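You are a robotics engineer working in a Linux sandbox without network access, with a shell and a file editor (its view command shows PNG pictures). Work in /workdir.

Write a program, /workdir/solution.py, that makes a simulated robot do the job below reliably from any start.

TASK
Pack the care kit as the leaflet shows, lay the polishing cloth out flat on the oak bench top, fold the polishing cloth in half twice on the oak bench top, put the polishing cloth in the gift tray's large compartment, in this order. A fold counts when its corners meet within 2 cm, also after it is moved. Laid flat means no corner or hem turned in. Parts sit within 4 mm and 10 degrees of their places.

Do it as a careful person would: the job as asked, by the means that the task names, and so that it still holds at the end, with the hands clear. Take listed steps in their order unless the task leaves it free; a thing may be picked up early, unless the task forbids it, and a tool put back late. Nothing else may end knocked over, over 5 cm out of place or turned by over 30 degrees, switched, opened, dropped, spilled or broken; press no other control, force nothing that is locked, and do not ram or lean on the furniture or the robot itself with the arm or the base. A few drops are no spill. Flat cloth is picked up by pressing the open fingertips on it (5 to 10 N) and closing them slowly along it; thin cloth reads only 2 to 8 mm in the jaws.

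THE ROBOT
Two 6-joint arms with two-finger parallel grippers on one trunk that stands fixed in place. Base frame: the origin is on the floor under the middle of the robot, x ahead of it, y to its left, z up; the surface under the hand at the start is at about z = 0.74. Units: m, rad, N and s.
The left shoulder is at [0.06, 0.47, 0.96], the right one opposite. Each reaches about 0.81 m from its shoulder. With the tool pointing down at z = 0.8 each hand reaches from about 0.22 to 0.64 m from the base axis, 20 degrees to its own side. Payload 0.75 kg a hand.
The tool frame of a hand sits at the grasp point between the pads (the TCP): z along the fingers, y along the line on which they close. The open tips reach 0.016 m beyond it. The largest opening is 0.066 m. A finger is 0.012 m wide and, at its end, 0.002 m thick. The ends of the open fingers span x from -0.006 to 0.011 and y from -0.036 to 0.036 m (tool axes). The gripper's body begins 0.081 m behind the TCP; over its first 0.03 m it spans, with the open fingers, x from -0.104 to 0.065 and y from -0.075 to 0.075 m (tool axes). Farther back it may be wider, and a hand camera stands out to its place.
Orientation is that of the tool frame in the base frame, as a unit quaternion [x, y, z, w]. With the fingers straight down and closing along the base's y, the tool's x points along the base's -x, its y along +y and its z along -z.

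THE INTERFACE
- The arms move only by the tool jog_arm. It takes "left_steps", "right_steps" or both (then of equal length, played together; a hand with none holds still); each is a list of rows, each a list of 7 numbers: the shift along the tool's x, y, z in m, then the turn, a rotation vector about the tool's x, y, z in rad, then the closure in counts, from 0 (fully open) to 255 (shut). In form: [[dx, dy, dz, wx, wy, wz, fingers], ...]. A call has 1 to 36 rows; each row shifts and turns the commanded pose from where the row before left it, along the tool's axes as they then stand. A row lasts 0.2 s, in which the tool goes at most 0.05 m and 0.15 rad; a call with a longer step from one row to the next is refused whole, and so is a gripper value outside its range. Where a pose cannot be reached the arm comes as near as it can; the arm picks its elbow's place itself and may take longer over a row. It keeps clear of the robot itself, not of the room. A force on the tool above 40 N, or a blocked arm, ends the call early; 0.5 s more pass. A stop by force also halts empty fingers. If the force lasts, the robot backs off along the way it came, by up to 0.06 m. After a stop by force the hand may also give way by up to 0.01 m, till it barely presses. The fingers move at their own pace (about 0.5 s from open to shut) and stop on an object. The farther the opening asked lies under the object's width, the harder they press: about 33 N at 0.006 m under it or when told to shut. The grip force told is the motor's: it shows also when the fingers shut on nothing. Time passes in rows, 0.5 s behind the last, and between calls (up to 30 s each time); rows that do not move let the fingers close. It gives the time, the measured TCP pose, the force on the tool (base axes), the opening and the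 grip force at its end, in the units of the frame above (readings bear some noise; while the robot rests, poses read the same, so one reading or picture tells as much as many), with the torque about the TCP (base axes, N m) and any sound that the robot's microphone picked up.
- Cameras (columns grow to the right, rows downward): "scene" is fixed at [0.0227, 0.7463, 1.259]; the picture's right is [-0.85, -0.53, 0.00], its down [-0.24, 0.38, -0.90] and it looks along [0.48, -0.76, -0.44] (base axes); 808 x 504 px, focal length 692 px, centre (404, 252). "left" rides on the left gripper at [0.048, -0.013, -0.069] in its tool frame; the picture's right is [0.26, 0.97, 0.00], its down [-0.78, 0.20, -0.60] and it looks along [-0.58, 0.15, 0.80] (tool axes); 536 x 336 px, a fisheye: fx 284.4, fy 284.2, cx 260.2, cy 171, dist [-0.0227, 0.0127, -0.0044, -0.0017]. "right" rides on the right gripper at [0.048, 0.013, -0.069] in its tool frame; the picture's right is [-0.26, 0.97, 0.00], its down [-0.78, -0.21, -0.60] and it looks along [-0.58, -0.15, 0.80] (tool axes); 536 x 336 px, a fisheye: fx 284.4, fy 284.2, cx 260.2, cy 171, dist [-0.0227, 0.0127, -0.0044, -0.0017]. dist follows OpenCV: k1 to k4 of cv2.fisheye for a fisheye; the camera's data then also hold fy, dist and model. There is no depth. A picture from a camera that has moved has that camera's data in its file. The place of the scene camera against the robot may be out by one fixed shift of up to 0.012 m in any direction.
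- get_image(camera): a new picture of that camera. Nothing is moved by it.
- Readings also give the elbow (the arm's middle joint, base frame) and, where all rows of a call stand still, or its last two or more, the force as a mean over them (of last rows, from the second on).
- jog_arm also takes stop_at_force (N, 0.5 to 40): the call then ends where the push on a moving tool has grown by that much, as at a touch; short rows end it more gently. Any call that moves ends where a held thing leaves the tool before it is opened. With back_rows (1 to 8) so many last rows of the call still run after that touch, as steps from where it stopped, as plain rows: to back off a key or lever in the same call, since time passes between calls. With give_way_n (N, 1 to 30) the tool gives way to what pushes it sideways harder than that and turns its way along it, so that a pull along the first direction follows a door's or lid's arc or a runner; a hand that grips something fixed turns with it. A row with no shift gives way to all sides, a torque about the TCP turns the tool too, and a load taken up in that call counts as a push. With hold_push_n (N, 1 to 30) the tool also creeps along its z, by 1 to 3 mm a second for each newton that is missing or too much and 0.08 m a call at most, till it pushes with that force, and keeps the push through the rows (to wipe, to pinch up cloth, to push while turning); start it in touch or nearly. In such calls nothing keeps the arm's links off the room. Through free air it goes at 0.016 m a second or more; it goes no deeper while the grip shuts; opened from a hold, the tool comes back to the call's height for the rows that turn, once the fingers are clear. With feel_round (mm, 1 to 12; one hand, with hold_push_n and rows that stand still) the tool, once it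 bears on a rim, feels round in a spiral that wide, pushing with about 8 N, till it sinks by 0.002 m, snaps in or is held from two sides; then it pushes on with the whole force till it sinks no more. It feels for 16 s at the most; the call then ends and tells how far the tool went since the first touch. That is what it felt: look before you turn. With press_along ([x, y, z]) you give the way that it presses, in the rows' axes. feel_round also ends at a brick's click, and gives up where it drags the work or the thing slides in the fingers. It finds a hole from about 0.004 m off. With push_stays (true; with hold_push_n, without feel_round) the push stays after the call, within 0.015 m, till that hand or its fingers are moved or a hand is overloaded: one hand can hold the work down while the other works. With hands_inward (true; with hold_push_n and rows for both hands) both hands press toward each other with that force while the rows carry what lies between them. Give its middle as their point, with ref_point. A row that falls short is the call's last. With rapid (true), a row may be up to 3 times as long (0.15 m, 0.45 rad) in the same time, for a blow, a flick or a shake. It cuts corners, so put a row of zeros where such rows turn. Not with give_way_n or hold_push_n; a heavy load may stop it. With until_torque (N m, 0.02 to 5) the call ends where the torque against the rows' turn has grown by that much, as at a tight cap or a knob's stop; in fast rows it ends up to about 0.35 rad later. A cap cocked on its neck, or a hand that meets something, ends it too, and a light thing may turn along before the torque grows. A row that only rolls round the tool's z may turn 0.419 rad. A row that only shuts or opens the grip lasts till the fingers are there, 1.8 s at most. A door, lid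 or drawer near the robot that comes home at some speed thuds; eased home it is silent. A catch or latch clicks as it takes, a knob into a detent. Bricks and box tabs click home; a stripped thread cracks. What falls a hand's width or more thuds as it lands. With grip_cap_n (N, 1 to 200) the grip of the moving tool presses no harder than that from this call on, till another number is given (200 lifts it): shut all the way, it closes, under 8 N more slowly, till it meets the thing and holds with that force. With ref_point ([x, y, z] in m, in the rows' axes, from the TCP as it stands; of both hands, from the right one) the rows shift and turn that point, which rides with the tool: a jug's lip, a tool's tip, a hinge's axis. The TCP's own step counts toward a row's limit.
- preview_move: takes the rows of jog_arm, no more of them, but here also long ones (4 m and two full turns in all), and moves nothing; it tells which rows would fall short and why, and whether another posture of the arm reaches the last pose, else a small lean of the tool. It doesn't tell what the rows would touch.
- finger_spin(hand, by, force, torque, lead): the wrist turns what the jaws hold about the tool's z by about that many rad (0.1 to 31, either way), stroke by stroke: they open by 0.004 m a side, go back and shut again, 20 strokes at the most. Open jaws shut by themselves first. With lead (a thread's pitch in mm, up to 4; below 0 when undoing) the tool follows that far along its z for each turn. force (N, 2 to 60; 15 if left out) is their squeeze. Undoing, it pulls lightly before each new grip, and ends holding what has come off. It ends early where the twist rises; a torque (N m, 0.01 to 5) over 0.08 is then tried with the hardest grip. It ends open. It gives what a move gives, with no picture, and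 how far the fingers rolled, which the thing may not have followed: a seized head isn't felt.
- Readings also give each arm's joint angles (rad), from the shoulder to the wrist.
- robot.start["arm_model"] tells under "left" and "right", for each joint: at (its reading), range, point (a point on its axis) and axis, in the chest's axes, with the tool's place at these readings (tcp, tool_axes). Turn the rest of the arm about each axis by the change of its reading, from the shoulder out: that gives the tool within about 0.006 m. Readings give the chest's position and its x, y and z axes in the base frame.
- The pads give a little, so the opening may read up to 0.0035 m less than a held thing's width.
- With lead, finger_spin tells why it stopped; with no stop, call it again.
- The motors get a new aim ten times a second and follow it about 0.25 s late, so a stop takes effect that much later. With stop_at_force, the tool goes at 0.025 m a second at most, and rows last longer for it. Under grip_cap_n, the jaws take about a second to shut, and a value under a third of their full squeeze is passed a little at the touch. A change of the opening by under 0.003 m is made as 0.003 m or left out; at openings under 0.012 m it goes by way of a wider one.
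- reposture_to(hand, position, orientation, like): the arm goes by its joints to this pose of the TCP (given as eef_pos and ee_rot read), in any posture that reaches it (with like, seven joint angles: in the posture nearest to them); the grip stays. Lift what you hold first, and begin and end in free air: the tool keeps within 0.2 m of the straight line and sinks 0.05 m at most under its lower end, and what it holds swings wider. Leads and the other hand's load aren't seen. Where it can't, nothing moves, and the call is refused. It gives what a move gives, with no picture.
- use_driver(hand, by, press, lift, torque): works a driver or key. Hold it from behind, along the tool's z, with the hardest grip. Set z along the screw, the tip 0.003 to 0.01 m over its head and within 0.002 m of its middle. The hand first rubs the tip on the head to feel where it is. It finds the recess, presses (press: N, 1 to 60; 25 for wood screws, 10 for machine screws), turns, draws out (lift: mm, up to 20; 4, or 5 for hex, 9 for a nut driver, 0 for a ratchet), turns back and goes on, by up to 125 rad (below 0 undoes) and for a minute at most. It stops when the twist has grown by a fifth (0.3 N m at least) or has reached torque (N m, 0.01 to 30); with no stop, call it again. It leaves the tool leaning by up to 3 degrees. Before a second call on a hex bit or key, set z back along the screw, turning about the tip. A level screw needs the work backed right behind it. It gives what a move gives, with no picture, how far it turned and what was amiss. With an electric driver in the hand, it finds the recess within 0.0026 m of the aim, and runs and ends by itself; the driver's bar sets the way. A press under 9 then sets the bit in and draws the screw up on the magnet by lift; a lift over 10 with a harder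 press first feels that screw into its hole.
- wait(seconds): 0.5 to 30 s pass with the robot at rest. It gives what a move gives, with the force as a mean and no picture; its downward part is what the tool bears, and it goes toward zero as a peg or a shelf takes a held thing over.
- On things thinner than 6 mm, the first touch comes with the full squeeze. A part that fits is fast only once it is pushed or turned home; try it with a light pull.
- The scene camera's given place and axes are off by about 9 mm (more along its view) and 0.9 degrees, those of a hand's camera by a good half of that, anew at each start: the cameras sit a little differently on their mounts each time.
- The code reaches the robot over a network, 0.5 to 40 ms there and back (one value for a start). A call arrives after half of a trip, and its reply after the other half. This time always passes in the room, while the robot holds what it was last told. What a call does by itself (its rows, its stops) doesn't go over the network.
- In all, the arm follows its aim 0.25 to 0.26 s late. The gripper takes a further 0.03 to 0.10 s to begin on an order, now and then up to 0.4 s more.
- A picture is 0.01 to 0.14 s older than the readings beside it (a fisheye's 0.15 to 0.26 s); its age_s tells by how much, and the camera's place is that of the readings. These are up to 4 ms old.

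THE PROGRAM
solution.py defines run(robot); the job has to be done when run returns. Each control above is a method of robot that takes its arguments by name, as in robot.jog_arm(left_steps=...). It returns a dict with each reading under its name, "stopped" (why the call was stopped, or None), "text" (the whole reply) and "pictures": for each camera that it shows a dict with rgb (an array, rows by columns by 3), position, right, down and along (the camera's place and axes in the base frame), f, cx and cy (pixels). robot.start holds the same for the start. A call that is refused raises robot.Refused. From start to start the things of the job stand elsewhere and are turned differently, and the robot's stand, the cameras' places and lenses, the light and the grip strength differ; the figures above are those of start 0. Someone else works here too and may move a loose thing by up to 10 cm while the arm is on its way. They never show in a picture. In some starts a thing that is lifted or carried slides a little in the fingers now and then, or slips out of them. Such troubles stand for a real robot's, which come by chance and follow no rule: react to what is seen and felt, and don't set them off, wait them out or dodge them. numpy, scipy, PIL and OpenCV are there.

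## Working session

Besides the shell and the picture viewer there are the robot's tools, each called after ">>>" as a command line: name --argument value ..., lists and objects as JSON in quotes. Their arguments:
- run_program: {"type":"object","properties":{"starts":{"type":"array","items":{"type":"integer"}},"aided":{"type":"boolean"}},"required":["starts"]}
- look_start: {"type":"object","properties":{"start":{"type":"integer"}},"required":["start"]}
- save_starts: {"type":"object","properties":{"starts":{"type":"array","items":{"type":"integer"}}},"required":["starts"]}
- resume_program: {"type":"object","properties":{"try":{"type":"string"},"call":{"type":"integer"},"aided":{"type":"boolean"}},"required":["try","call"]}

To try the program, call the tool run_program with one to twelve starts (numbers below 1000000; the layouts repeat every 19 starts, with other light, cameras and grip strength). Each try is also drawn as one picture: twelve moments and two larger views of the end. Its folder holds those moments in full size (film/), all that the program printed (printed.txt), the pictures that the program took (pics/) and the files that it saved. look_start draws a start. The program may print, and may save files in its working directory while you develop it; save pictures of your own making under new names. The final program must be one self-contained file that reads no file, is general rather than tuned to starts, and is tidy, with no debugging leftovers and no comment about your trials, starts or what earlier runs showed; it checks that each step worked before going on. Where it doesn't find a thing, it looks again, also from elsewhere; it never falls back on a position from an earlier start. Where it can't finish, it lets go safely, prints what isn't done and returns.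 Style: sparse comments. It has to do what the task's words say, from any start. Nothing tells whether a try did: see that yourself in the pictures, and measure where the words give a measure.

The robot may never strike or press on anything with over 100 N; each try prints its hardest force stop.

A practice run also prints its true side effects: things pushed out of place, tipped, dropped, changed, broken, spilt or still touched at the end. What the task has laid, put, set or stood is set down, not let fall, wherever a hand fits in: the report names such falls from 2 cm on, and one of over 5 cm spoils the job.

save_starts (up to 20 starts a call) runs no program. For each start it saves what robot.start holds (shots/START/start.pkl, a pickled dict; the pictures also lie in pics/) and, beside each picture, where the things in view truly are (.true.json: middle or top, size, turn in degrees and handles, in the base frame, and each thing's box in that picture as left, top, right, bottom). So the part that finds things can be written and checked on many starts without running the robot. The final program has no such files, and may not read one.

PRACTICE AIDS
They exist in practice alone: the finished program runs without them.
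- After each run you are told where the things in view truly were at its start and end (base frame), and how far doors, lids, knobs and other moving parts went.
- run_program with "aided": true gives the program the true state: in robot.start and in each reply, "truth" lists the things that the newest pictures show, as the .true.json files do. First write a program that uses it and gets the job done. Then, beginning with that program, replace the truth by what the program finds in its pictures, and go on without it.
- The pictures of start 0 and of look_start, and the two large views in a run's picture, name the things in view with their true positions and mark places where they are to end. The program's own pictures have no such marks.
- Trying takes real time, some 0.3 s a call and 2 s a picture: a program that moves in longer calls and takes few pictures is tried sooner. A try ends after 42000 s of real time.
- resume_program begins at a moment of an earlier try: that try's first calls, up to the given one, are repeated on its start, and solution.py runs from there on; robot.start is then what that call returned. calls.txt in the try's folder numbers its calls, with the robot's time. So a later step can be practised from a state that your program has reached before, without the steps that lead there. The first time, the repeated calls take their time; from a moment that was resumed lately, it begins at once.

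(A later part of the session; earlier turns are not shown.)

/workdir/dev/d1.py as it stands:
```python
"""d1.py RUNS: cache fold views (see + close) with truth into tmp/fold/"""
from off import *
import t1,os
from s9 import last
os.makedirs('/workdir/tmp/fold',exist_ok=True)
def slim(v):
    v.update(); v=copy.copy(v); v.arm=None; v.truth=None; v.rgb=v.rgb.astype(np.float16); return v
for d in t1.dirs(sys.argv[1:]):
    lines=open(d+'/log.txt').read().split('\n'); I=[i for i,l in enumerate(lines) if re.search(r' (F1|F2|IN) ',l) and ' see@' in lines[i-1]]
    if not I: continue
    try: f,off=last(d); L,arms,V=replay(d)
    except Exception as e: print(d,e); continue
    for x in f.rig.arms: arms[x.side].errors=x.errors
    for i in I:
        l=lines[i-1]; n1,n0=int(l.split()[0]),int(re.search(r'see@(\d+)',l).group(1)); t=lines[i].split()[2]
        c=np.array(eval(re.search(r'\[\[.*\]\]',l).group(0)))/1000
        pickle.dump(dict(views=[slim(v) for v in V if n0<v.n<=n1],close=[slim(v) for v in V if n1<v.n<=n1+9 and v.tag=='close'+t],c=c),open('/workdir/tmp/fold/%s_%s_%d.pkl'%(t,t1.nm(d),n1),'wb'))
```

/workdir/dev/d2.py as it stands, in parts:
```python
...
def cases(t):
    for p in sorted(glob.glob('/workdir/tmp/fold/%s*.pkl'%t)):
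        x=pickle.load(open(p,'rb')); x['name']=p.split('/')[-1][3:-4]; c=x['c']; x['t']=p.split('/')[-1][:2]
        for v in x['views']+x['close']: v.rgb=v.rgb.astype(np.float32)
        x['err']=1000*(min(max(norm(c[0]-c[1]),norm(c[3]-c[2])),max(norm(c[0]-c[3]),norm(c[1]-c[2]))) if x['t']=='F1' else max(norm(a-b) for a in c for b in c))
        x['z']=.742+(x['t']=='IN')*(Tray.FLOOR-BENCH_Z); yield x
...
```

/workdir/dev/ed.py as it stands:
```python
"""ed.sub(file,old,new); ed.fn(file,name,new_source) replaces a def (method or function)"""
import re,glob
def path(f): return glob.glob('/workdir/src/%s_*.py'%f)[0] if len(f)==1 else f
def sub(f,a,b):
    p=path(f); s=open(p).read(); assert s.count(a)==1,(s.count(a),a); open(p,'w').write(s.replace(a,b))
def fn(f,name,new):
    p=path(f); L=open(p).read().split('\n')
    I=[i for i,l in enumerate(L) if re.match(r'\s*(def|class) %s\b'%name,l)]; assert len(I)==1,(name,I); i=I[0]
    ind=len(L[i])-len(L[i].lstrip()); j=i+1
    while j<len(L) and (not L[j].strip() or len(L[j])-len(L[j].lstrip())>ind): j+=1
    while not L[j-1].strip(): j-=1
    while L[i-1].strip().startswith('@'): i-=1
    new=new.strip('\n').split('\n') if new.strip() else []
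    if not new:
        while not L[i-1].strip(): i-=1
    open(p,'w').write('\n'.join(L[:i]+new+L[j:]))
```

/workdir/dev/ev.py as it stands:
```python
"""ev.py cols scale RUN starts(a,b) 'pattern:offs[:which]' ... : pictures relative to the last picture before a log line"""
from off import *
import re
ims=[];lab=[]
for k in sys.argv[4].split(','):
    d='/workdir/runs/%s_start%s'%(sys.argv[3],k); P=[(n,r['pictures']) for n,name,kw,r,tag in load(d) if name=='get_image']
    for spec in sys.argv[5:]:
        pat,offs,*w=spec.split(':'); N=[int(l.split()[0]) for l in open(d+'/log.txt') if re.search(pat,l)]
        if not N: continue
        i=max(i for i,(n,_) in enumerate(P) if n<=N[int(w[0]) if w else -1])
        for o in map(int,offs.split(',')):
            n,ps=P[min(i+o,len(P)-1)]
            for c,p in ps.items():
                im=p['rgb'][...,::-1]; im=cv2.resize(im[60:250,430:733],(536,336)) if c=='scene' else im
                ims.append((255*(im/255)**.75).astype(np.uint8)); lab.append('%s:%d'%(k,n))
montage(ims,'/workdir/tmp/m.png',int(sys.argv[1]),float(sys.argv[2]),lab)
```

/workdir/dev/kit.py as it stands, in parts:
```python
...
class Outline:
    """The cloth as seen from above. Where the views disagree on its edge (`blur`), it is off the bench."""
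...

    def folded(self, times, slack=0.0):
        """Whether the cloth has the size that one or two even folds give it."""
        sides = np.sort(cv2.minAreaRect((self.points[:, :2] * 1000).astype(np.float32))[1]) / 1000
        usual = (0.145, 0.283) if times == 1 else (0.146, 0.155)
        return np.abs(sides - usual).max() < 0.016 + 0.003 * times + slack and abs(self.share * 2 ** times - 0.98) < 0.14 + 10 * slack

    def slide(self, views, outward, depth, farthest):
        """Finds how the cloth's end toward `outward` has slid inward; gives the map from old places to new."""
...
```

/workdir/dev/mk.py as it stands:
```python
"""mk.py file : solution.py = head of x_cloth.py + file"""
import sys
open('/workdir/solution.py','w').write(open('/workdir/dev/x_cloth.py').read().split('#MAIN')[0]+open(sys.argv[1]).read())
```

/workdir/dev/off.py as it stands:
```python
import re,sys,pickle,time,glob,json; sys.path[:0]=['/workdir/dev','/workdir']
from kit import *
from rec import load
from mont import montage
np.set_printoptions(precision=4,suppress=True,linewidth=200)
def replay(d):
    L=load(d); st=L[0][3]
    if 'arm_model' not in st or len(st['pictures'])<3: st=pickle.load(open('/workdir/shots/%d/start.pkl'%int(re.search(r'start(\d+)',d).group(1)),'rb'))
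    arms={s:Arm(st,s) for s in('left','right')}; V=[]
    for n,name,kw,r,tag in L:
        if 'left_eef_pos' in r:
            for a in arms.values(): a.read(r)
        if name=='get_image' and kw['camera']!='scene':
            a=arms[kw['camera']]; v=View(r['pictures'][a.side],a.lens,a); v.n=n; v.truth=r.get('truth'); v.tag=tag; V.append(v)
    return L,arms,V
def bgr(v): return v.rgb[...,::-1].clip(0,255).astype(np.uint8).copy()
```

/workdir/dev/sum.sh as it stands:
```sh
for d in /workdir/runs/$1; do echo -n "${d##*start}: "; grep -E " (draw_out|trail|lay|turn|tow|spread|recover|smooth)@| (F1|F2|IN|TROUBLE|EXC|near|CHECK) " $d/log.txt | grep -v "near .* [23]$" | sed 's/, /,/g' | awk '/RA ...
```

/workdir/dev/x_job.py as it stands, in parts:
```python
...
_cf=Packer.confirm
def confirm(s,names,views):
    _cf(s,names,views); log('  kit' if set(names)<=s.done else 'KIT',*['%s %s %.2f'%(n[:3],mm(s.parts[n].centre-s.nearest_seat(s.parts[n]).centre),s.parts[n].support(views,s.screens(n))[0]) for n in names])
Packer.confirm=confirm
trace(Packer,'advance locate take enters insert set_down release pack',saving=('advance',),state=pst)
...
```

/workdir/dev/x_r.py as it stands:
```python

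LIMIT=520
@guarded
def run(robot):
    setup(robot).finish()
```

```bash
cd /workdir/dev; python3 - <<'EOF'
from ed import *
fn('k','folded','''
    def folded(self, times, slack=0.0):
        """Whether the cloth has the size and the square shape that one or two even folds give it."""
        sides = np.sort(cv2.minAreaRect((self.points[:, :2] * 1000).astype(np.float32))[1]) / 1000
        usual, filled = (0.145, 0.283) if times == 1 else (0.143, 0.152), self.share * self.SIDE ** 2 / sides.prod()
        return np.abs(sides - usual).max() < 0.016 + slack and filled > 0.86 - 10 * slack
''')
sub('x_cloth.py','CLOSE=1','CLOSE=0')
EOF
python3 ../build.py; python3 - <<'EOF'
from d2 import *
for t in ('F1','F2','IN'):
    R=[]
    for x in cases(t):
        if x['name']<'109': continue
        o=Outline(x['views'],x['z']); z=np.sort(cv2.minAreaRect((o.points[:,:2]*1000).astype(np.float32))[1])
        R.append((x['err'],o.folded(1 if t=='F1' else 2,.012*(t=='IN')),o.share*280**2/z.prod()))
    print(t,' '.join('%d%s'%(e,'' if k else '(X%.2f)'%f) for e,k,f in sorted(R)), 'min fill of passed',np.sort([f for e,k,f in R if k and e<20])[:4])
EOF
python3 mk.py x_r.py; python3 smoke.py 114_start3 | tail -3; python3 mk.py x_job.py
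```

```text
F1 5 5 6 6 7 7 7 7 8 8 8 8 9 9 9 9 9 9 9 9 10 10 10 10 10 10 10 11 11 11 11 11 11 12 12 12 12 14 14 14 14 14 15 18 18 20 23 31 31 33 43(X0.91) 68(X0.87) min fill of passed [0.8796 0.8873 0.8876 0.8991]
F2 7 7 8 9 9 10 11 12 12 13 13 13 13(X0.80) 14 14 15 15 15 15 16 16 16 17 18 18 18 18 19 20 20 20 22 24 26 27 29 29 30 32(X0.81) 35(X0.82) 36 36 36 45(X0.85) 120 122(X0.82) min fill of passed [0.885  0.8896 0.8914 0.894 ]
IN 10 10 11 11 11 11 12 12 12 12 12 12 12 13 14 14 14 14 15 15 15 15 15 15 15 15 15 16 16 16 16 16 17 17 17 17 17 17 17 18 18 18 18 19 19 19 20 20 21 21 22 22 22 22 22 22 23 24 26 26 26 26 26 27 27 27 29 29 30 30 30 33 36 37 39 40 41 42 117 118 118 124 min fill of passed [0.8144 0.8249 0.8312 0.8371]
 231  517   pat@229 RAISED SystemError('end of record')
 231  517  finish@0 RAISED SystemError('end of record')
 231  517  EXC SystemError('end of record') [('run', 63), ('finish', 2405), ('pat', 2388), ('move', 591), ('follow', 68), ('follow', 584), ('play', 38), ('play', 552), ('
```

>>> run_program --starts '[106,107,108,109,110,111,112,113,114,115,116,117]' --aided true

```text
start 106: the program ran to its end; ended at 874 s after 494 calls; force stops 0; side effects: none; picture: runs/115_start106/film.png
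truly, at the start (base frame, m): silver dip jar middle [0.449, 0.317, 0.768], turned -91.0 degrees; gem wash bottle middle [0.508, 0.237, 0.786], turned 137.0 degrees; rouge stick middle [0.498, 0.298, 0.78], turned -154.0 degrees; polish stick middle [0.386, 0.204, 0.771], turned -105.0 degrees; buffing block middle [0.285, 0.256, 0.768], turned -104.0 degrees; polishing cloth middle [0.662, -0.488, 0.759], its own corners [[0.777, -0.434, 0.781], [0.604, -0.381, 0.745], [0.543, -0.529, 0.745], [0.72, -0.573, 0.747]], 41% lying open; oak bench top top [0.645, 0.085, 0.74], turned -90.0 degrees; gift tray's large compartment top [0.396, 0.085, 0.745], turned -90.0 degrees; care goods board middle [0.448, 0.265, 0.744], turned -88.0 degrees; gift tray middle [0.43, 0.085, 0.753], turned -90.0 degrees
truly, at the end (base frame, m): silver dip jar middle [0.519, 0.13, 0.769], turned -50.0 degrees; gem wash bottle middle [0.519, 0.079, 0.783], turned 132.0 degrees; rouge stick middle [0.518, 0.176, 0.777], turned 165.0 degrees; polish stick middle [0.518, -0.003, 0.777], turned -90.0 degrees; buffing block middle [0.517, 0.037, 0.768], turned 90.0 degrees; polishing cloth middle [0.385, 0.091, 0.75], its own corners [[0.317, 0.023, 0.746], [0.317, 0.032, 0.748], [0.325, 0.022, 0.749], [0.321, 0.021, 0.748]], 27% lying open; oak bench top top [0.645, 0.085, 0.74], turned -90.0 degrees; gift tray's large compartment top [0.394, 0.087, 0.745], turned -90.0 degrees; care goods board middle [0.448, 0.265, 0.744], turned -88.0 degrees; small basket middle [0.653, -0.486, 0.77], turned -113.0 degrees; teal t-shirt middle [0.627, 0.63, 0.766], its own corners (two of the hem, then the upper outer ends) [[0.604, 0.685, 0.746], [0.651, 0.66, 0.742], [0.593, 0.621, 0.741], [0.773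, 0.632, 0.747]], the middle of its top edge [0.665, 0.591, 0.742], 20% lying open
Not done: packing the care kit (not in its pocket: )
Not done: the last check of the care kit (not in its pocket: )

start 107: the program ran to its end; ended at 1091 s after 623 calls; force stops 0; side effects: none; picture: runs/115_start107/film.png
truly, at the start (base frame, m): silver dip jar middle [0.455, 0.251, 0.772], turned -118.0 degrees; gem wash bottle middle [0.636, 0.232, 0.755], turned -93.0 degrees; rouge stick middle [0.391, 0.206, 0.769], turned 108.0 degrees; polish stick middle [0.277, 0.283, 0.772], turned 47.0 degrees; buffing block middle [0.34, 0.316, 0.768], turned -17.0 degrees; polishing cloth middle [0.514, -0.402, 0.759], its own corners [[0.621, -0.333, 0.781], [0.442, -0.304, 0.745], [0.402, -0.459, 0.745], [0.583, -0.478, 0.747]], 41% lying open; oak bench top top [0.645, 0.085, 0.74], turned -90.0 degrees; gift tray's large compartment top [0.395, 0.085, 0.745], turned -90.0 degrees; gift tray middle [0.43, 0.085, 0.753], turned -90.0 degrees; care goods board middle [0.44, 0.265, 0.744], turned -90.0 degrees
truly, at the end (base frame, m): silver dip jar middle [0.52, 0.129, 0.769], turned -126.0 degrees; gem wash bottle middle [0.52, 0.078, 0.783], turned 138.0 degrees; rouge stick middle [0.518, 0.176, 0.777], turned 153.0 degrees; polish stick middle [0.519, -0.004, 0.777], turned 86.0 degrees; buffing block middle [0.519, 0.036, 0.768], turned -90.0 degrees; polishing cloth middle [0.397, 0.092, 0.75], its own corners [[0.34, 0.019, 0.746], [0.332, 0.022, 0.749], [0.342, 0.013, 0.747], [0.343, 0.025, 0.748]], 28% lying open; oak bench top top [0.645, 0.085, 0.74], turned -90.0 degrees; gift tray's large compartment top [0.395, 0.086, 0.745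], turned -90.0 degrees; small basket middle [0.508, -0.401, 0.77], turned -104.0 degrees; care goods board middle [0.44, 0.265, 0.744], turned -90.0 degrees
Not done: packing the care kit (not in its pocket: )
Not done: the last check of the care kit (not in its pocket: )

start 108: the program ran to its end; ended at 1012 s after 579 calls; force stops 0; side effects: none; picture: runs/115_start108/film.png
truly, at the start (base frame, m): silver dip jar middle [0.489, 0.235, 0.772], turned 81.0 degrees; gem wash bottle middle [0.398, 0.267, 0.786], turned -148.0 degrees; rouge stick middle [0.336, 0.341, 0.75], turned 180.0 degrees; polish stick middle [0.285, 0.35, 0.75], turned 6.0 degrees; buffing block middle [0.326, 0.265, 0.771], turned -90.0 degrees; polishing cloth middle [0.705, -0.418, 0.759], its own corners [[0.786, -0.319, 0.781], [0.607, -0.347, 0.745], [0.616, -0.507, 0.745], [0.795, -0.469, 0.747]], 40% lying open; oak bench top top [0.645, 0.085, 0.74], turned -90.0 degrees; gift tray's large compartment top [0.396, 0.085, 0.745], turned -90.0 degrees; gift tray middle [0.43, 0.085, 0.753], turned -90.0 degrees; care goods board middle [0.44, 0.265, 0.744], turned -90.0 degrees
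truly, at the end (base frame, m): silver dip jar middle [0.52, 0.129, 0.769], turned 64.0 degrees; gem wash bottle middle [0.52, 0.077, 0.783], turned 127.0 degrees; rouge stick middle [0.52, 0.175, 0.777], turned 12.0 degrees; polish stick middle [0.52, -0.004, 0.777], turned 116.0 degrees; buffing block middle [0.52, 0.036, 0.768], turned 90.0 degrees; polishing cloth middle [0.398, 0.092, 0.75], its own corners [[0.333, 0.029, 0.746], [0.337, 0.018, 0.756], [0.337, 0.018, 0.751], [0.34, 0.023, 0.746]], 26% lying open; oak bench top top [0.645, 0.085, 0.74], turned -90.0 degrees; gift tray's large compartment top [0.396, 0.085, 0.745], turned -90.0 degrees; care goods board middle [0.44, 0.265, 0.744], turned -90.0 degrees; teal t-shirt middle [0.627, 0.63, 0.766], its own corners (two of the hem, then the upper outer ends) [[0.604, 0.685, 0.746], [0.651, 0.66, 0.742], [0.593, 0.621, 0.741], [0.773, 0.632, 0.747]], the middle of its top edge [0.665, 0.591, 0.742], 20% lying open
Not done: packing the care kit (not in its pocket: )
Not done: the last check of the care kit (not in its pocket: )

start 109: the program ran to its end; ended at 1791 s after 983 calls; force stops 0; side effects: none; picture: runs/115_start109/film.png
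truly, at the start (base frame, m): silver dip jar middle [0.396, 0.267, 0.772], turned -87.0 degrees; gem wash bottle middle [0.567, 0.206, 0.755], turned 38.0 degrees; rouge stick middle [0.412, 0.22, 0.772], turned -92.0 degrees; polish stick middle [0.295, 0.251, 0.78], turned 23.0 degrees; buffing block middle [0.489, 0.278, 0.771], turned -87.0 degrees; polishing cloth middle [0.67, -0.454, 0.759], its own corners [[0.745, -0.351, 0.781], [0.568, -0.389, 0.745], [0.587, -0.548, 0.745], [0.763, -0.5, 0.747]], 39% lying open; oak bench top top [0.595, 0.085, 0.74], turned -90.0 degrees; gift tray's large compartment top [0.346, 0.085, 0.745], turned -90.0 degrees; gift tray middle [0.38, 0.085, 0.753], turned -90.0 degrees; care goods board middle [0.393, 0.267, 0.744], turned -87.0 degrees; care kit leaflet middle [0.716, 0.157, 0.873], turned -87.0 degrees
truly, at the end (base frame, m): silver dip jar middle [0.463, 0.132, 0.769], turned -102.0 degrees; gem wash bottle middle [0.464, 0.08, 0.783], turned 16.0 degrees; rouge stick middle [0.464, 0.178, 0.777], turned -93.0 degrees; polish stick middle [0.466, -0.002, 0.777], turned -41.0 degrees; buffing block middle [0.465, 0.038, 0.768], turned -88.0 degrees; polishing cloth middle [0.407, -0.203, 0.743], its own corners [[0.264, -0.346, 0.743], [0.281, -0.091, 0.764], [0.538, -0.066, 0.741], [0.532, -0.337, 0.753]], 96% lying open; oak bench top top [0.595, 0.085, 0.74], turned -90.0 degrees; gift tray's large compartment top [0.341, 0.085, 0.745], turned -89.0 degrees; care goods board middle [0.392, 0.269, 0.744], turned -87.0 degrees; teal t-shirt middle [0.577, 0.63, 0.766], its own corners (two of the hem, then the upper outer ends) [[0.554, 0.685, 0.746], [0.601, 0.66, 0.742], [0.543, 0.621, 0.741], [0.723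, 0.632, 0.747]], the middle of its top edge [0.615, 0.591, 0.742], 20% lying open; small basket middle [0.662, -0.453, 0.77], turned -84.0 degrees; gift tray middle [0.375, 0.086, 0.753], turned -89.0 degrees
Not done: packing the care kit (not in its pocket: silver dip jar)
Not done: folding the cloth and putting it in the tray (the cloth does not lie flat)
Not done: the last check of the care kit (not in its pocket: )

start 110: the program ran to its end; ended at 913 s after 508 calls; force stops 0; side effects: none; picture: runs/115_start110/film.png
truly, at the start (base frame, m): silver dip jar middle [0.51, 0.313, 0.769], turned 91.0 degrees; gem wash bottle middle [0.389, 0.298, 0.786], turned 175.0 degrees; rouge stick middle [0.514, 0.249, 0.78], turned 118.0 degrees; polish stick middle [0.433, 0.285, 0.78], turned -125.0 degrees; buffing block middle [0.267, 0.323, 0.751], turned -74.0 degrees; polishing cloth middle [0.49, -0.396, 0.759], its own corners [[0.601, -0.333, 0.781], [0.424, -0.295, 0.745], [0.375, -0.447, 0.745], [0.555, -0.476, 0.747]], 40% lying open; oak bench top top [0.645, 0.085, 0.74], turned -90.0 degrees; gift tray's large compartment top [0.396, 0.085, 0.745], turned -90.0 degrees; care goods board middle [0.443, 0.276, 0.744], turned -99.0 degrees; gift tray middle [0.43, 0.085, 0.753], turned -90.0 degrees; care kit leaflet middle [0.792, 0.153, 0.873], turned -107.0 degrees; small basket middle [0.487, -0.394, 0.77], turned -108.0 degrees; teal t-shirt middle [0.627, 0.63, 0.766], its own corners (two of the hem, then the upper outer ends) [[0.604, 0.685, 0.746], [0.651, 0.66, 0.742], [0.593, 0.621, 0.741], [0.773, 0.632, 0.747]], the middle of its top edge [0.665, 0.591, 0.742], 20% lying open
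truly, at the end (base frame, m): silver dip jar middle [0.517, 0.129, 0.769], turned -36.0 degrees; gem wash bottle middle [0.518, 0.079, 0.783], turned -155.0 degrees; rouge stick middle [0.518, 0.175, 0.777], turned 93.0 degrees; polish stick middle [0.517, -0.004, 0.777], turned -30.0 degrees; buffing block middle [0.519, 0.036, 0.768], turned -89.0 degrees; polishing cloth middle [0.388, 0.09, 0.75], its own corners [[0.323, 0.019, 0.746], [0.319, 0.03, 0.754], [0.329, 0.019, 0.75], [0.329, 0.019, 0.748]], 27% lying open; oak bench top top [0.645, 0.085, 0.74], turned -90.0 degrees; gift tray's large compartment top [0.395, 0.086, 0.745], turned -90.0 degrees; small basket middle [0.484, -0.393, 0.77], turned -108.0 degrees; care goods board middle [0.442, 0.274, 0.744], turned -98.0 degrees
Not done: packing the care kit (not in its pocket: )
Not done: the last check of the care kit (not in its pocket: )

start 111: the program ran to its end; ended at 887 s after 499 calls; force stops 0; side effects: none; picture: runs/115_start111/film.png
truly, at the start (base frame, m): silver dip jar middle [0.446, 0.282, 0.772], turned -124.0 degrees; gem wash bottle middle [0.578, 0.291, 0.786], turned -110.0 degrees; rouge stick middle [0.343, 0.338, 0.75], turned 179.0 degrees; polish stick middle [0.526, 0.342, 0.75], turned 180.0 degrees; buffing block middle [0.306, 0.265, 0.771], turned 180.0 degrees; polishing cloth middle [0.532, -0.412, 0.759], its own corners [[0.575, -0.292, 0.781], [0.416, -0.378, 0.745], [0.477, -0.525, 0.745], [0.633, -0.431, 0.747]], 40% lying open; oak bench top top [0.645, 0.085, 0.74], turned -90.0 degrees; gift tray's large compartment top [0.396, 0.085, 0.745], turned -90.0 degrees; care goods board middle [0.444, 0.26, 0.744], turned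 -90.0 degrees; gift tray middle [0.43, 0.085, 0.753], turned -90.0 degrees; small basket middle [0.528, -0.413, 0.77], turned -67.0 degrees
truly, at the end (base frame, m): silver dip jar middle [0.519, 0.129, 0.769], turned -138.0 degrees; gem wash bottle middle [0.518, 0.078, 0.783], turned -130.0 degrees; rouge stick middle [0.516, 0.176, 0.777], turned 65.0 degrees; polish stick middle [0.52, -0.005, 0.777], turned -62.0 degrees; buffing block middle [0.519, 0.035, 0.768], turned -90.0 degrees; polishing cloth middle [0.392, 0.09, 0.749], its own corners [[0.329, 0.016, 0.746], [0.327, 0.025, 0.754], [0.334, 0.016, 0.75], [0.336, 0.016, 0.748]], 27% lying open; oak bench top top [0.645, 0.085, 0.74], turned -90.0 degrees; gift tray's large compartment top [0.395, 0.086, 0.745], turned -90.0 degrees; small basket middle [0.528, -0.412, 0.77], turned -67.0 degrees; care goods board middle [0.444, 0.26, 0.744], turned -90.0 degrees
Not done: packing the care kit (not in its pocket: )
Not done: the last check of the care kit (not in its pocket: )

start 112: the program ran to its end; ended at 1288 s after 926 calls; force stops 0; side effects: care cloth on the floor; picture: runs/115_start112/film.png
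truly, at the start (base frame, m): silver dip jar middle [0.481, 0.285, 0.772], turned -170.0 degrees; gem wash bottle middle [0.542, 0.253, 0.786], turned 158.0 degrees; rouge stick middle [0.394, 0.254, 0.78], turned 77.0 degrees; polish stick middle [0.351, 0.206, 0.77], turned -150.0 degrees; buffing block middle [0.337, 0.291, 0.771], turned -96.0 degrees; polishing cloth middle [0.512, -0.339, 0.759], its own corners [[0.617, -0.265, 0.781], [0.437, -0.245, 0.745], [0.404, -0.401, 0.745], [0.586, -0.412, 0.747]], 40% lying open; oak bench top top [0.645, 0.085, 0.74], turned -90.0 degrees; gift tray's large compartment top [0.396, 0.085, 0.745], turned -90.0 degrees; gift tray middle [0.43, 0.085, 0.753], turned -90.0 degrees; care goods board middle [0.44, 0.265, 0.744], turned -90.0 degrees
truly, at the end (base frame, m): silver dip jar middle [0.519, 0.129, 0.769], turned 167.0 degrees; gem wash bottle middle [0.52, 0.078, 0.783], turned 124.0 degrees; rouge stick middle [0.519, 0.175, 0.777], turned 64.0 degrees; polish stick middle [0.518, -0.004, 0.777], turned -91.0 degrees; buffing block middle [0.518, 0.035, 0.768], turned -90.0 degrees; polishing cloth middle [0.196, -0.251, 0.014], its own corners [[0.292, -0.32, 0.001], [0.089, -0.294, 0.009], [0.113, -0.338, 0.001], [0.223, -0.156, 0.019]], 30% lying open; oak bench top top [0.645, 0.085, 0.74], turned -90.0 degrees; gift tray's large compartment top [0.395, 0.085, 0.745], turned -90.0 degrees; small basket middle [0.506, -0.34, 0.77], turned -103.0 degrees; care goods board middle [0.44, 0.265, 0.744], turned -90.0 degrees
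Not done: packing the care kit (not in its pocket: )
Not done: folding the cloth and putting it in the tray (the cloth's folds do not come out even)
Not done: the last check of the care kit (not in its pocket: )

start 113: the program ran to its end; ended at 871 s after 508 calls; force stops 0; side effects: none; picture: runs/115_start113/film.png
truly, at the start (base frame, m): silver dip jar middle [0.404, 0.25, 0.772], turned -83.0 degrees; gem wash bottle middle [0.462, 0.25, 0.786], turned 39.0 degrees; rouge stick middle [0.344, 0.35, 0.75], turned -1.0 degrees; polish stick middle [0.411, 0.314, 0.772], turned 106.0 degrees; buffing block middle [0.3, 0.213, 0.764], turned 91.0 degrees; polishing cloth middle [0.632, -0.434, 0.759], its own corners [[0.709, -0.332, 0.781], [0.531, -0.367, 0.745], [0.547, -0.526, 0.745], [0.723, -0.481, 0.747]], 41% lying open; oak bench top top [0.645, 0.085, 0.74], turned -90.0 degrees; gift tray's large compartment top [0.396, 0.085, 0.745], turned -90.0 degrees; care goods board middle [0.44, 0.265, 0.744], turned -90.0 degrees; gift tray middle [0.43, 0.085, 0.753], turned -90.0 degrees; care kit leaflet middle [0.777, 0.204, 0.873], turned -95.0 degrees
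truly, at the end (base frame, m): silver dip jar middle [0.52, 0.128, 0.769], turned -14.0 degrees; gem wash bottle middle [0.518, 0.078, 0.783], turned -10.0 degrees; rouge stick middle [0.518, 0.177, 0.777], turned 138.0 degrees; polish stick middle [0.52, -0.005, 0.777], turned 157.0 degrees; buffing block middle [0.519, 0.035, 0.768], turned 91.0 degrees; polishing cloth middle [0.393, 0.09, 0.749], its own corners [[0.33, 0.017, 0.746], [0.332, 0.025, 0.752], [0.338, 0.014, 0.75], [0.336, 0.017, 0.748]], 27% lying open; oak bench top top [0.645, 0.085, 0.74], turned -90.0 degrees; gift tray's large compartment top [0.395, 0.085, 0.745], turned -90.0 degrees; care goods board middle [0.44, 0.265, 0.744], turned -90.0 degrees; small basket middle [0.627, -0.435, 0.77], turned -85.0 degrees
Not done: packing the care kit (not in its pocket: )
Not done: the last check of the care kit (not in its pocket: )

start 114: the program ran to its end; ended at 978 s after 570 calls; force stops 0; side effects: none; picture: runs/115_start114/film.png
truly, at the start (base frame, m): silver dip jar middle [0.445, 0.251, 0.772], turned 136.0 degrees; gem wash bottle middle [0.594, 0.18, 0.755], turned -173.0 degrees; rouge stick middle [0.316, 0.266, 0.78], turned 77.0 degrees; polish stick middle [0.387, 0.24, 0.78], turned 2.0 degrees; buffing block middle [0.367, 0.295, 0.771], turned 167.0 degrees; polishing cloth middle [0.572, -0.428, 0.759], its own corners [[0.676, -0.353, 0.781], [0.496, -0.334, 0.745], [0.464, -0.491, 0.745], [0.646, -0.5, 0.747]], 40% lying open; oak bench top top [0.645, 0.085, 0.74], turned -90.0 degrees; gift tray's large compartment top [0.396, 0.085, 0.745], turned -90.0 degrees; gift tray middle [0.43, 0.085, 0.753], turned -90.0 degrees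; care goods board middle [0.44, 0.265, 0.744], turned -90.0 degrees
truly, at the end (base frame, m): silver dip jar middle [0.518, 0.131, 0.769], turned 108.0 degrees; gem wash bottle middle [0.52, 0.08, 0.783], turned 84.0 degrees; rouge stick middle [0.518, 0.177, 0.777], turned 59.0 degrees; polish stick middle [0.517, -0.002, 0.777], turned -84.0 degrees; buffing block middle [0.518, 0.037, 0.768], turned -90.0 degrees; polishing cloth middle [0.386, 0.096, 0.75], its own corners [[0.312, 0.032, 0.746], [0.33, 0.027, 0.751], [0.329, 0.043, 0.751], [0.318, 0.034, 0.751]], 25% lying open; oak bench top top [0.645, 0.085, 0.74], turned -90.0 degrees; gift tray's large compartment top [0.395, 0.087, 0.745], turned -90.0 degrees; care goods board middle [0.44, 0.265, 0.744], turned -90.0 degrees; small basket middle [0.565, -0.428, 0.77], turned -102.0 degrees
Not done: packing the care kit (not in its pocket: )
Not done: the last check of the care kit (not in its pocket: )

start 115: the program ran to its end; ended at 1376 s after 768 calls; force stops 0; side effects: none; picture: runs/115_start115/film.png
truly, at the start (base frame, m): silver dip jar middle [0.44, 0.313, 0.769], turned 39.0 degrees; gem wash bottle middle [0.545, 0.292, 0.786], turned 25.0 degrees; rouge stick middle [0.502, 0.267, 0.78], turned -91.0 degrees; polish stick middle [0.381, 0.28, 0.78], turned 82.0 degrees; buffing block middle [0.295, 0.286, 0.771], turned -71.0 degrees; polishing cloth middle [0.577, -0.387, 0.759], its own corners [[0.698, -0.346, 0.781], [0.531, -0.275, 0.745], [0.455, -0.415, 0.745], [0.626, -0.478, 0.747]], 41% lying open; oak bench top top [0.645, 0.085, 0.74], turned -90.0 degrees; gift tray's large compartment top [0.396, 0.085, 0.745], turned -90.0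 degrees; care goods board middle [0.435, 0.267, 0.744], turned -91.0 degrees; gift tray middle [0.43, 0.085, 0.753], turned -90.0 degrees; small basket middle [0.574, -0.384, 0.77], turned -119.0 degrees
truly, at the end (base frame, m): silver dip jar middle [0.523, 0.123, 0.769], turned -91.0 degrees; gem wash bottle middle [0.523, 0.071, 0.783], turned -36.0 degrees; rouge stick middle [0.522, 0.168, 0.777], turned -126.0 degrees; polish stick middle [0.523, -0.012, 0.777], turned -27.0 degrees; buffing block middle [0.524, 0.029, 0.768], turned 90.0 degrees; polishing cloth middle [0.392, 0.095, 0.751], its own corners [[0.317, 0.044, 0.746], [0.316, 0.034, 0.749], [0.326, 0.044, 0.748], [0.324, 0.046, 0.748]], 26% lying open; oak bench top top [0.645, 0.085, 0.74], turned -90.0 degrees; gift tray's large compartment top [0.399, 0.078, 0.745], turned -90.0 degrees; care goods board middle [0.435, 0.267, 0.744], turned -91.0 degrees; small basket middle [0.569, -0.386, 0.77], turned -119.0 degrees; teal t-shirt middle [0.627, 0.63, 0.766], its own corners (two of the hem, then the upper outer ends) [[0.604, 0.685, 0.746], [0.651, 0.66, 0.742], [0.593, 0.621, 0.741], [0.773, 0.632, 0.747]], the middle of its top edge [0.665, 0.591, 0.742], 20% lying open
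Not done: packing the care kit (not in its pocket: polish stick)
Not done: the last check of the care kit (not in its pocket: )

start 116: the program ran to its end; ended at 902 s after 521 calls; force stops 0; side effects: none; picture: runs/115_start116/film.png
truly, at the start (base frame, m): silver dip jar middle [0.404, 0.24, 0.772], turned 163.0 degrees; gem wash bottle middle [0.562, 0.265, 0.786], turned -90.0 degrees; rouge stick middle [0.507, 0.265, 0.78], turned -90.0 degrees; polish stick middle [0.352, 0.351, 0.75], turned -180.0 degrees; buffing block middle [0.305, 0.242, 0.771], turned -4.0 degrees; polishing cloth middle [0.484, -0.34, 0.759], its own corners [[0.559, -0.237, 0.781], [0.382, -0.275, 0.745], [0.4, -0.434, 0.745], [0.576, -0.386, 0.747]], 41% lying open; oak bench top top [0.645, 0.085, 0.74], turned -90.0 degrees; gift tray's large compartment top [0.395, 0.085, 0.745], turned -90.0 degrees; care goods board middle [0.44, 0.265, 0.744], turned -90.0 degrees; gift tray middle [0.43, 0.085, 0.753], turned -90.0 degrees; small basket middle [0.48, -0.34, 0.77], turned -84.0 degrees
truly, at the end (base frame, m): silver dip jar middle [0.521, 0.127, 0.769], turned 135.0 degrees; gem wash bottle middle [0.522, 0.076, 0.783], turned -138.0 degrees; rouge stick middle [0.522, 0.173, 0.777], turned -129.0 degrees; polish stick middle [0.522, -0.006, 0.777], turned 96.0 degrees; buffing block middle [0.522, 0.033, 0.768], turned 90.0 degrees; polishing cloth middle [0.396, 0.086, 0.75], its own corners [[0.334, 0.013, 0.746], [0.333, 0.018, 0.75], [0.34, 0.013, 0.75], [0.343, 0.012, 0.747]], 26% lying open; oak bench top top [0.645, 0.085, 0.74], turned -90.0 degrees; gift tray's large compartment top [0.398, 0.084, 0.745], turned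 -90.0 degrees; small basket middle [0.481, -0.346, 0.77], turned -84.0 degrees; care goods board middle [0.44, 0.265, 0.744], turned -90.0 degrees; teal t-shirt middle [0.627, 0.631, 0.766], its own corners (two of the hem, then the upper outer ends) [[0.604, 0.686, 0.746], [0.65, 0.66, 0.742], [0.593, 0.621, 0.741], [0.773, 0.632, 0.747]], the middle of its top edge [0.665, 0.591, 0.742], 20% lying open
Not done: packing the care kit (not in its pocket: )
Not done: the last check of the care kit (not in its pocket: )

start 117: the program ran to its end; ended at 1500 s after 821 calls; force stops 0; side effects: none; picture: runs/115_start117/film.png
truly, at the start (base frame, m): silver dip jar middle [0.446, 0.293, 0.772], turned 47.0 degrees; gem wash bottle middle [0.625, 0.213, 0.778], turned 59.0 degrees; rouge stick middle [0.556, 0.27, 0.78], turned -42.0 degrees; polish stick middle [0.342, 0.206, 0.77], turned -174.0 degrees; buffing block middle [0.355, 0.333, 0.751], turned 110.0 degrees; polishing cloth middle [0.482, -0.459, 0.759], its own corners [[0.591, -0.393, 0.781], [0.413, -0.36, 0.745], [0.369, -0.514, 0.745], [0.55, -0.537, 0.747]], 40% lying open; oak bench top top [0.645, 0.085, 0.74], turned -90.0 degrees; gift tray's large compartment top [0.396, 0.085, 0.745], turned -90.0 degrees; gift tray middle [0.43, 0.085, 0.753], turned -90.0 degrees; care goods board middle [0.44, 0.265, 0.744], turned -90.0 degrees
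truly, at the end (base frame, m): silver dip jar middle [0.519, 0.13, 0.769], turned 8.0 degrees; gem wash bottle middle [0.519, 0.076, 0.783], turned 46.0 degrees; rouge stick middle [0.519, 0.174, 0.777], turned -71.0 degrees; polish stick middle [0.52, -0.005, 0.777], turned -123.0 degrees; buffing block middle [0.52, 0.034, 0.768], turned -91.0 degrees; polishing cloth middle [0.382, 0.082, 0.751], its own corners [[0.31, 0.019, 0.751], [0.321, 0.029, 0.746], [0.312, 0.022, 0.757], [0.319, 0.0, 0.746]], 29% lying open; oak bench top top [0.645, 0.085, 0.74], turned -90.0 degrees; gift tray's large compartment top [0.395, 0.085, 0.745], turned -90.0 degrees; small basket middle [0.475, -0.454, 0.77], turned -106.0 degrees; care goods board middle [0.44, 0.265, 0.744], turned -90.0 degrees; teal t-shirt middle [0.627, 0.63, 0.766], its own corners (two of the hem, then the upper outer ends) [[0.604, 0.685, 0.746], [0.651, 0.66, 0.742], [0.593, 0.621, 0.741], [0.773, 0.632, 0.747]], the middle of its top edge [0.665, 0.591, 0.742], 20% lying open
Not done: packing the care kit (not in its pocket: )
Not done: the last check of the care kit (not in its pocket: )
```

```bash
cd /workdir/dev; sh sum.sh '115_*' | cut -c1-520; sed -n '/def advance/,$p' ../src/i_packer.py
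```

```text
106: draw_out35 u36 w00 lay00 w00 FLAT.00(354,t600) {379  F1 [[-5,1,-6],[-10,9,1]]} u51 {422  F2 [[5,9,2],[3,3,2],[6,10,4]] 12 12} u26 {451  IN [[4,-3,2],[1,8,3],[9,-2,3]] 13 13} {461  IN [[0,9,2],[4,-2,2],[8,-1,3]] 13 13} recover27 recover27 recover27 
107: {75  near left tray 1} draw_out35 u40 w00 lay00 w99 FLAT.99(394,t637) {419  F1 [[3,-2,-8],[-4,-2,-2]]} {419  CHECK [149,289] 0.46} u50 w00 lay00 w99 FLAT.99(483,t818) {508  F1 [[6,0,-5],[0,-2,-5]]} u50 {551  F2 [[-5,4,2],[12,8,5],[1,1,8]] 17 18} u28 {580  IN [[2,-4,1],[3,6,2],[-7,4,6]] 12 13} {590  IN [[2,-6,1],[3,6,2],[-8,3,3]] 13 14} recover28 recover28 recover28 
108: draw_out35 u37 w99 lay99 smooth99 smooth99 w00 FLAT.00(439,t739) {464  F1 [[3,-4,-2],[-7,2,-5]]} u51 {507  F2 [[3,8,0],[8,7,15],[11,7,17]] 13 21} u26 {536  IN [[7,-6,0],[6,-6,16],[6,-7,21]] 9 23} {546  IN [[7,-6,0],[4,-11,5],[4,-11,10]] 12 15} recover26 recover26 recover26 
109: draw_out37 u39 w93 lay93 w94 w94 smooth95 smooth95 smooth96 smooth99 w99 FLAT.99(469,t807) {494  F1 [[15,15,0],[5,1,-2]]} u51 {537  F2 [[-18,-10,0],[29,22,8],[7,11,10]] 57 57} {537  CHECK [156,167] 0.28} u31 trail46 u45 w81 lay81 w81 w81 w80 w79 w81 w81 w95 lay95 smooth96 smooth96 smooth98 smooth97 w98 w97 smooth98 w95 lay95 smooth96 smooth96 smooth96 w97 w96 !spread recover96 recover96 recover96 recover96 
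110: draw_out36 u37 w98 lay98 w99 FLAT.99(368,t638) {393  F1 [[-2,-4,-5],[-9,1,-5]]} u51 {436  F2 [[1,6,3],[7,8,4],[5,5,7]] 11 11} u26 {465  IN [[6,1,2],[7,1,4],[-4,12,8]] 16 16} {475  IN [[6,0,2],[6,0,4],[-4,11,8]] 15 16} recover27 recover27 recover27 
111: draw_out35 u36 w93 lay93 w99 w99 FLAT.99(359,t609) {384  F1 [[-2,-5,-7],[-8,2,-3]]} u51 {427  F2 [[1,7,2],[3,6,4],[2,4,6]] 7 8} u26 {456  IN [[8,0,2],[5,0,4],[-2,9,8]] 13 15} {466  IN [[7,0,2],[5,0,4],[-2,9,8]] 13 14} recover27 recover27 recover27 
112: draw_out36 u39 w98 lay98 smooth98 w99 FLAT.99(376,t609) {403  F1 [[-3,-5,-5],[-7,14,0]]} u51 {446  F2 [[7,4,4],[24,3,6],[18,25,18]] 31 36} {446  CHECK [145,166] 0.26} u29 !lay recover30 !spread recover30 recover30 recover30 recover30 recover30 recover30 recover30 recover30 recover30 recover30 recover30 recover30 recover30 recover30 recover30 recover30 recover30 
113: draw_out37 u38 w00 lay00 w99 FLAT.99(368,t596) {393  F1 [[-1,-2,-4],[-8,7,-1]]} u50 {436  F2 [[5,9,3],[0,5,3],[2,8,7]] 10 11} u26 {465  IN [[6,0,2],[8,-2,4],[2,8,6]] 12 12} {475  IN [[6,0,2],[8,-3,4],[2,8,6]] 13 13} recover27 recover27 recover27 
114: draw_out35 u37 w00 lay00 smooth00 w00 FLAT.00(428,t708) {455  F1 [[-1,-1,-5],[-12,2,-10]]} u51 {498  F2 [[2,6,6],[1,14,16],[11,13,22]] 17 28} u26 {527  IN [[6,2,6],[16,13,8],[16,-3,11]] 21 22} {537  IN [[18,-5,5],[17,11,5],[6,2,5]] 20 21} recover25 recover25 recover25 
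115: draw_out34 u35 u36 w98 lay98 w00 FLAT.00(462,t797) {489  F1 [[1,-6,-3],[-6,-2,-4]]} u50 {532  F2 [[0,7,2],[4,14,5],[6,7,13]] 15 16} u25 {563  IN [[2,-7,1],[11,-1,1],[8,2,2]] 11 11} {573  IN [[9,0,2],[8,2,2],[0,-10,3]] 14 14} recover26 recover26 recover26 
116: draw_out30 u33 w99 lay99 w98 FLAT.98(379,t628) {406  F1 [[-3,-4,-7],[-8,4,-5]]} u50 {449  F2 [[5,7,1],[1,7,10],[7,7,16]] 10 19} u26 {478  IN [[9,-1,1],[0,6,11],[6,3,13]] 11 15} {488  IN [[9,-1,1],[-1,5,4],[6,0,4]] 12 12} recover26 recover26 recover26 
117: draw_out34 u36 w98 lay98 w99 smooth00 u98 u97 FLAT.97(375,t630) {402  F1 [[-17,1,-5],[-21,34,-10]]} u54 {445  F2 [[16,1,2],[47,14,13],[61,39,16]] 72 74} {445  CHECK [151,168] 0.28} recover29 recover29 trail33 u34 w96 lay96 smooth96 !smooth recover96 !smooth recover96 trail33 trail27 trail43 u43 w97 lay97 smooth98 smooth98 w97 FLAT.97(685,t1230) {710  F1 [[9,-13,9],[10,-7,12]]} u49 {753  F2 [[22,-1,0],[8,-12,8],[23,-1,10]] 23 25} u28 {782  IN [[-2,-29,0],[-11,-10,5],[-9,-7,11]] 29 29} recover29 recover29 recove
    def advance(self, name):
        """Takes a part one step toward its pocket."""
        self.make_ready()
        part = self.locate(name)
        if name not in self.done:
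            grasp, rest = self.plan(part)
            self.take(part, *grasp)
            if rest:
                return self.set_down(rest)
            self.insert()
            self.confirm([name], [self.rig.look(arm) for arm in self.rig.arms])

    def row_views(self):
        """Pictures with the row of pockets across them."""
        self.make_ready()
        return [view for aside in (-0.35, 0.35) for view in inspect(
            self.rig, self.arm, self.tray.world([Tray.POCKET_X, -0.07 * aside, Tray.TOP + 0.02]), 0.25,
            [(self.tray.yaw + aside, 0.75, self.tray.yaw + aside - 0.25 * self.arm.outward)])]

    def pack(self):
        """Packs what is not yet packed, until a look at the whole kit finds nothing amiss."""
        for _ in range(4):
            for name, _ in itertools.product(SHAPES, range(3)):
                if name not in self.done:
                    with contextlib.suppress(Trouble):
                        self.advance(name)
            with contextlib.suppress(Trouble):
                if self.confirm(SHAPES, self.row_views()):
                    return
        raise Trouble("not in its pocket: " + ", ".join(name for name in SHAPES if name not in self.done))
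```

```bash
cd /workdir/dev; python3 - <<'EOF'
from ed import *
sub('x_job.py',"    _cf(s,names,views); log(","    r=_cf(s,names,views); log(")
sub('x_job.py',"for n in names])\n","for n in names]); return r\n")
EOF
cat pk.sh; grep -hE "KIT" ../runs/115_*/log.txt | cut -c1-190 | head -30; grep -E "RAISED|stopped" ../runs/115_*/log.txt | sed 's/.*start//; s/log.txt//' | cut -c1-130 | awk '{k=$1$5$6$7$8; if(c[k]++<2) print}' | head -50
```

```text
for d in /workdir/runs/$1; do echo -n "${d##*start}: "; grep -E "RAISED|near|stopp|apart|find_tray|^ *[0-9]+ +[0-9]+  advance|enters.*False|set_down|EXC" $d/log.txt | sed -e 's/^ *[0-9]* *\([0-9]*\) *advance@\([0-9]*\) \([a-z][a-z][a-z]\).*/\3@\2(\1)/' -e 's/^ *[0-9]* *[0-9]* *//' -e 's/ w[0-9.]*\/.*//' -e 's/RAISED/!/; s/Trouble//' | grep -v "^insert.*!\|^EXC.*cap\|^EXC.*time" | cut -c1-${2:-60} | head -22 | tr '\n' ';' | tr -s ' '; echo; done
 234  358   KIT buf [0, 0, 2] 0.94 pol [0, 0, 2] 0.44 gem [-1, -1, 2] 0.67 sil [-1, -1, 2] 0.33 rou [1, 0, 1] 0.56
 281  423   KIT buf [0, 0, 2] 0.89 pol [0, 0, 2] 0.45 gem [-1, -1, 2] 0.55 sil [-2, 0, 2] 0.24 rou [1, 0, 1] 0.55
 937 1725   KIT buf [0, 0, 2] 0.92 pol [0, 0, 1] 0.49 gem [-1, -1, 2] 0.70 sil [1, 0, 1] 0.28 rou [0, -1, 1] 0.53
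 243  376   KIT buf [-1, 0, 2] 0.91 pol [-1, 1, 2] 0.41 gem [1, 0, 2] 0.70 sil [0, 0, 2] 0.23 rou [-1, 0, 1] 0.62
 216  335   KIT buf [0, -1, 1] 0.90 pol [1, 0, 1] 0.29 gem [0, -1, 2] 0.78 sil [0, 1, 2] 0.68 rou [0, -1, 1] 0.53
 272  428   KIT buf [1, -1, 1] 0.88 pol [1, 2, 1] 0.24 gem [0, -1, 2] 0.78 sil [0, 1, 2] 0.67 rou [0, -1, 1] 0.54
 331  542   KIT buf [1, 1, 1] 0.91 pol [2, 0, 1] 0.30 gem [0, -1, 2] 0.71 sil [0, 1, 2] 0.68 rou [0, -1, 1] 0.53
 641 1128   KIT buf [1, 1, 1] 0.91 pol [1, 0, 1] 0.16 gem [0, -1, 2] 0.77 sil [0, 1, 2] 0.70 rou [0, -1, 1] 0.54
 706 1256   KIT buf [1, 1, 1] 0.91 pol [0, 0, 1] 0.21 gem [0, -1, 2] 0.79 sil [0, 1, 2] 0.70 rou [-1, -1, 1] 0.53
106/: 234  353  pack@40 RAISED Trouble('not in its pocket: ')
106/: 493  870  pack@477 RAISED Trouble('not in its pocket: ')
107/: 274  410  pack@40 RAISED Trouble('not in its pocket: ')
107/: 622 1087  pack@606 RAISED Trouble('not in its pocket: ')
108/:  95  145       stopped stopped in row 5 (left hand): the held thing left the tool; the commanded pose is now the measured o
108/:  95  145    take@87 RAISED Stopped('stopped in row 5 (left hand): the held thing left the tool; the commanded pose is now th
108/:  95  145   advance@80 RAISED Stopped('stopped in row 5 (left hand): the held thing left the tool; the commanded pose is now 
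108/: 291  428  pack@40 RAISED Trouble('not in its pocket: ')
108/: 578 1008  pack@562 RAISED Trouble('not in its pocket: ')
109/: 281  423  pack@40 RAISED Trouble('not in its pocket: silver dip jar')
109/: 883 1643   spread@537 RAISED Trouble('the cloth does not lie flat')
109/: 883 1643  finish@282 RAISED Trouble('the cloth does not lie flat')
109/: 982 1787  pack@899 RAISED Trouble('not in its pocket: ')
110/: 241  380  pack@40 RAISED Trouble('not in its pocket: ')
110/: 507  909  pack@491 RAISED Trouble('not in its pocket: ')
111/: 222  327  pack@40 RAISED Trouble('not in its pocket: ')
111/: 498  883  pack@482 RAISED Trouble('not in its pocket: ')
112/: 241  344  pack@40 RAISED Trouble('not in its pocket: ')
112/: 514  871      see@487 RAISED Trouble('the cloth is nowhere to be seen')
112/: 514  871     lay@483 RAISED Trouble('the cloth is nowhere to be seen')
112/: 892 1228  finish@242 RAISED Trouble("the cloth's folds do not come out even")
112/: 925 1284  pack@909 RAISED Trouble('not in its pocket: ')
113/: 248  361  pack@40 RAISED Trouble('not in its pocket: ')
113/: 507  867  pack@491 RAISED Trouble('not in its pocket: ')
114/: 293  451  pack@40 RAISED Trouble('not in its pocket: ')
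114/: 569  973  pack@553 RAISED Trouble('not in its pocket: ')
115/: 331  542  pack@40 RAISED Trouble('not in its pocket: polish stick')
115/: 647 1137   advance@641 RAISED Trouble('there is no room to take the polish stick')
115/: 767 1372  pack@587 RAISED Trouble('not in its pocket: ')
116/: 250  361  pack@40 RAISED Trouble('not in its pocket: ')
116/: 520  898  pack@504 RAISED Trouble('not in its pocket: ')
117/: 224  336  pack@40 RAISED Trouble('not in its pocket: ')
117/: 451  788     take_hem@451 RAISED Trouble('the hand has no room at the cloth')
117/: 451  788    open_out@451 RAISED Trouble('the hand has no room at the cloth')
117/: 820 1496  pack@804 RAISED Trouble('not in its pocket: ')
```

```bash
cd /workdir/dev; python3 d1.py 115; python3 ev.py 6 0.5 115 109,112,114,117 'spread@:-1:0' 'pinched:0:0' ' F1 :-2,0:0' ' F2 :-2,0:0'
```

```text
(no output)
```

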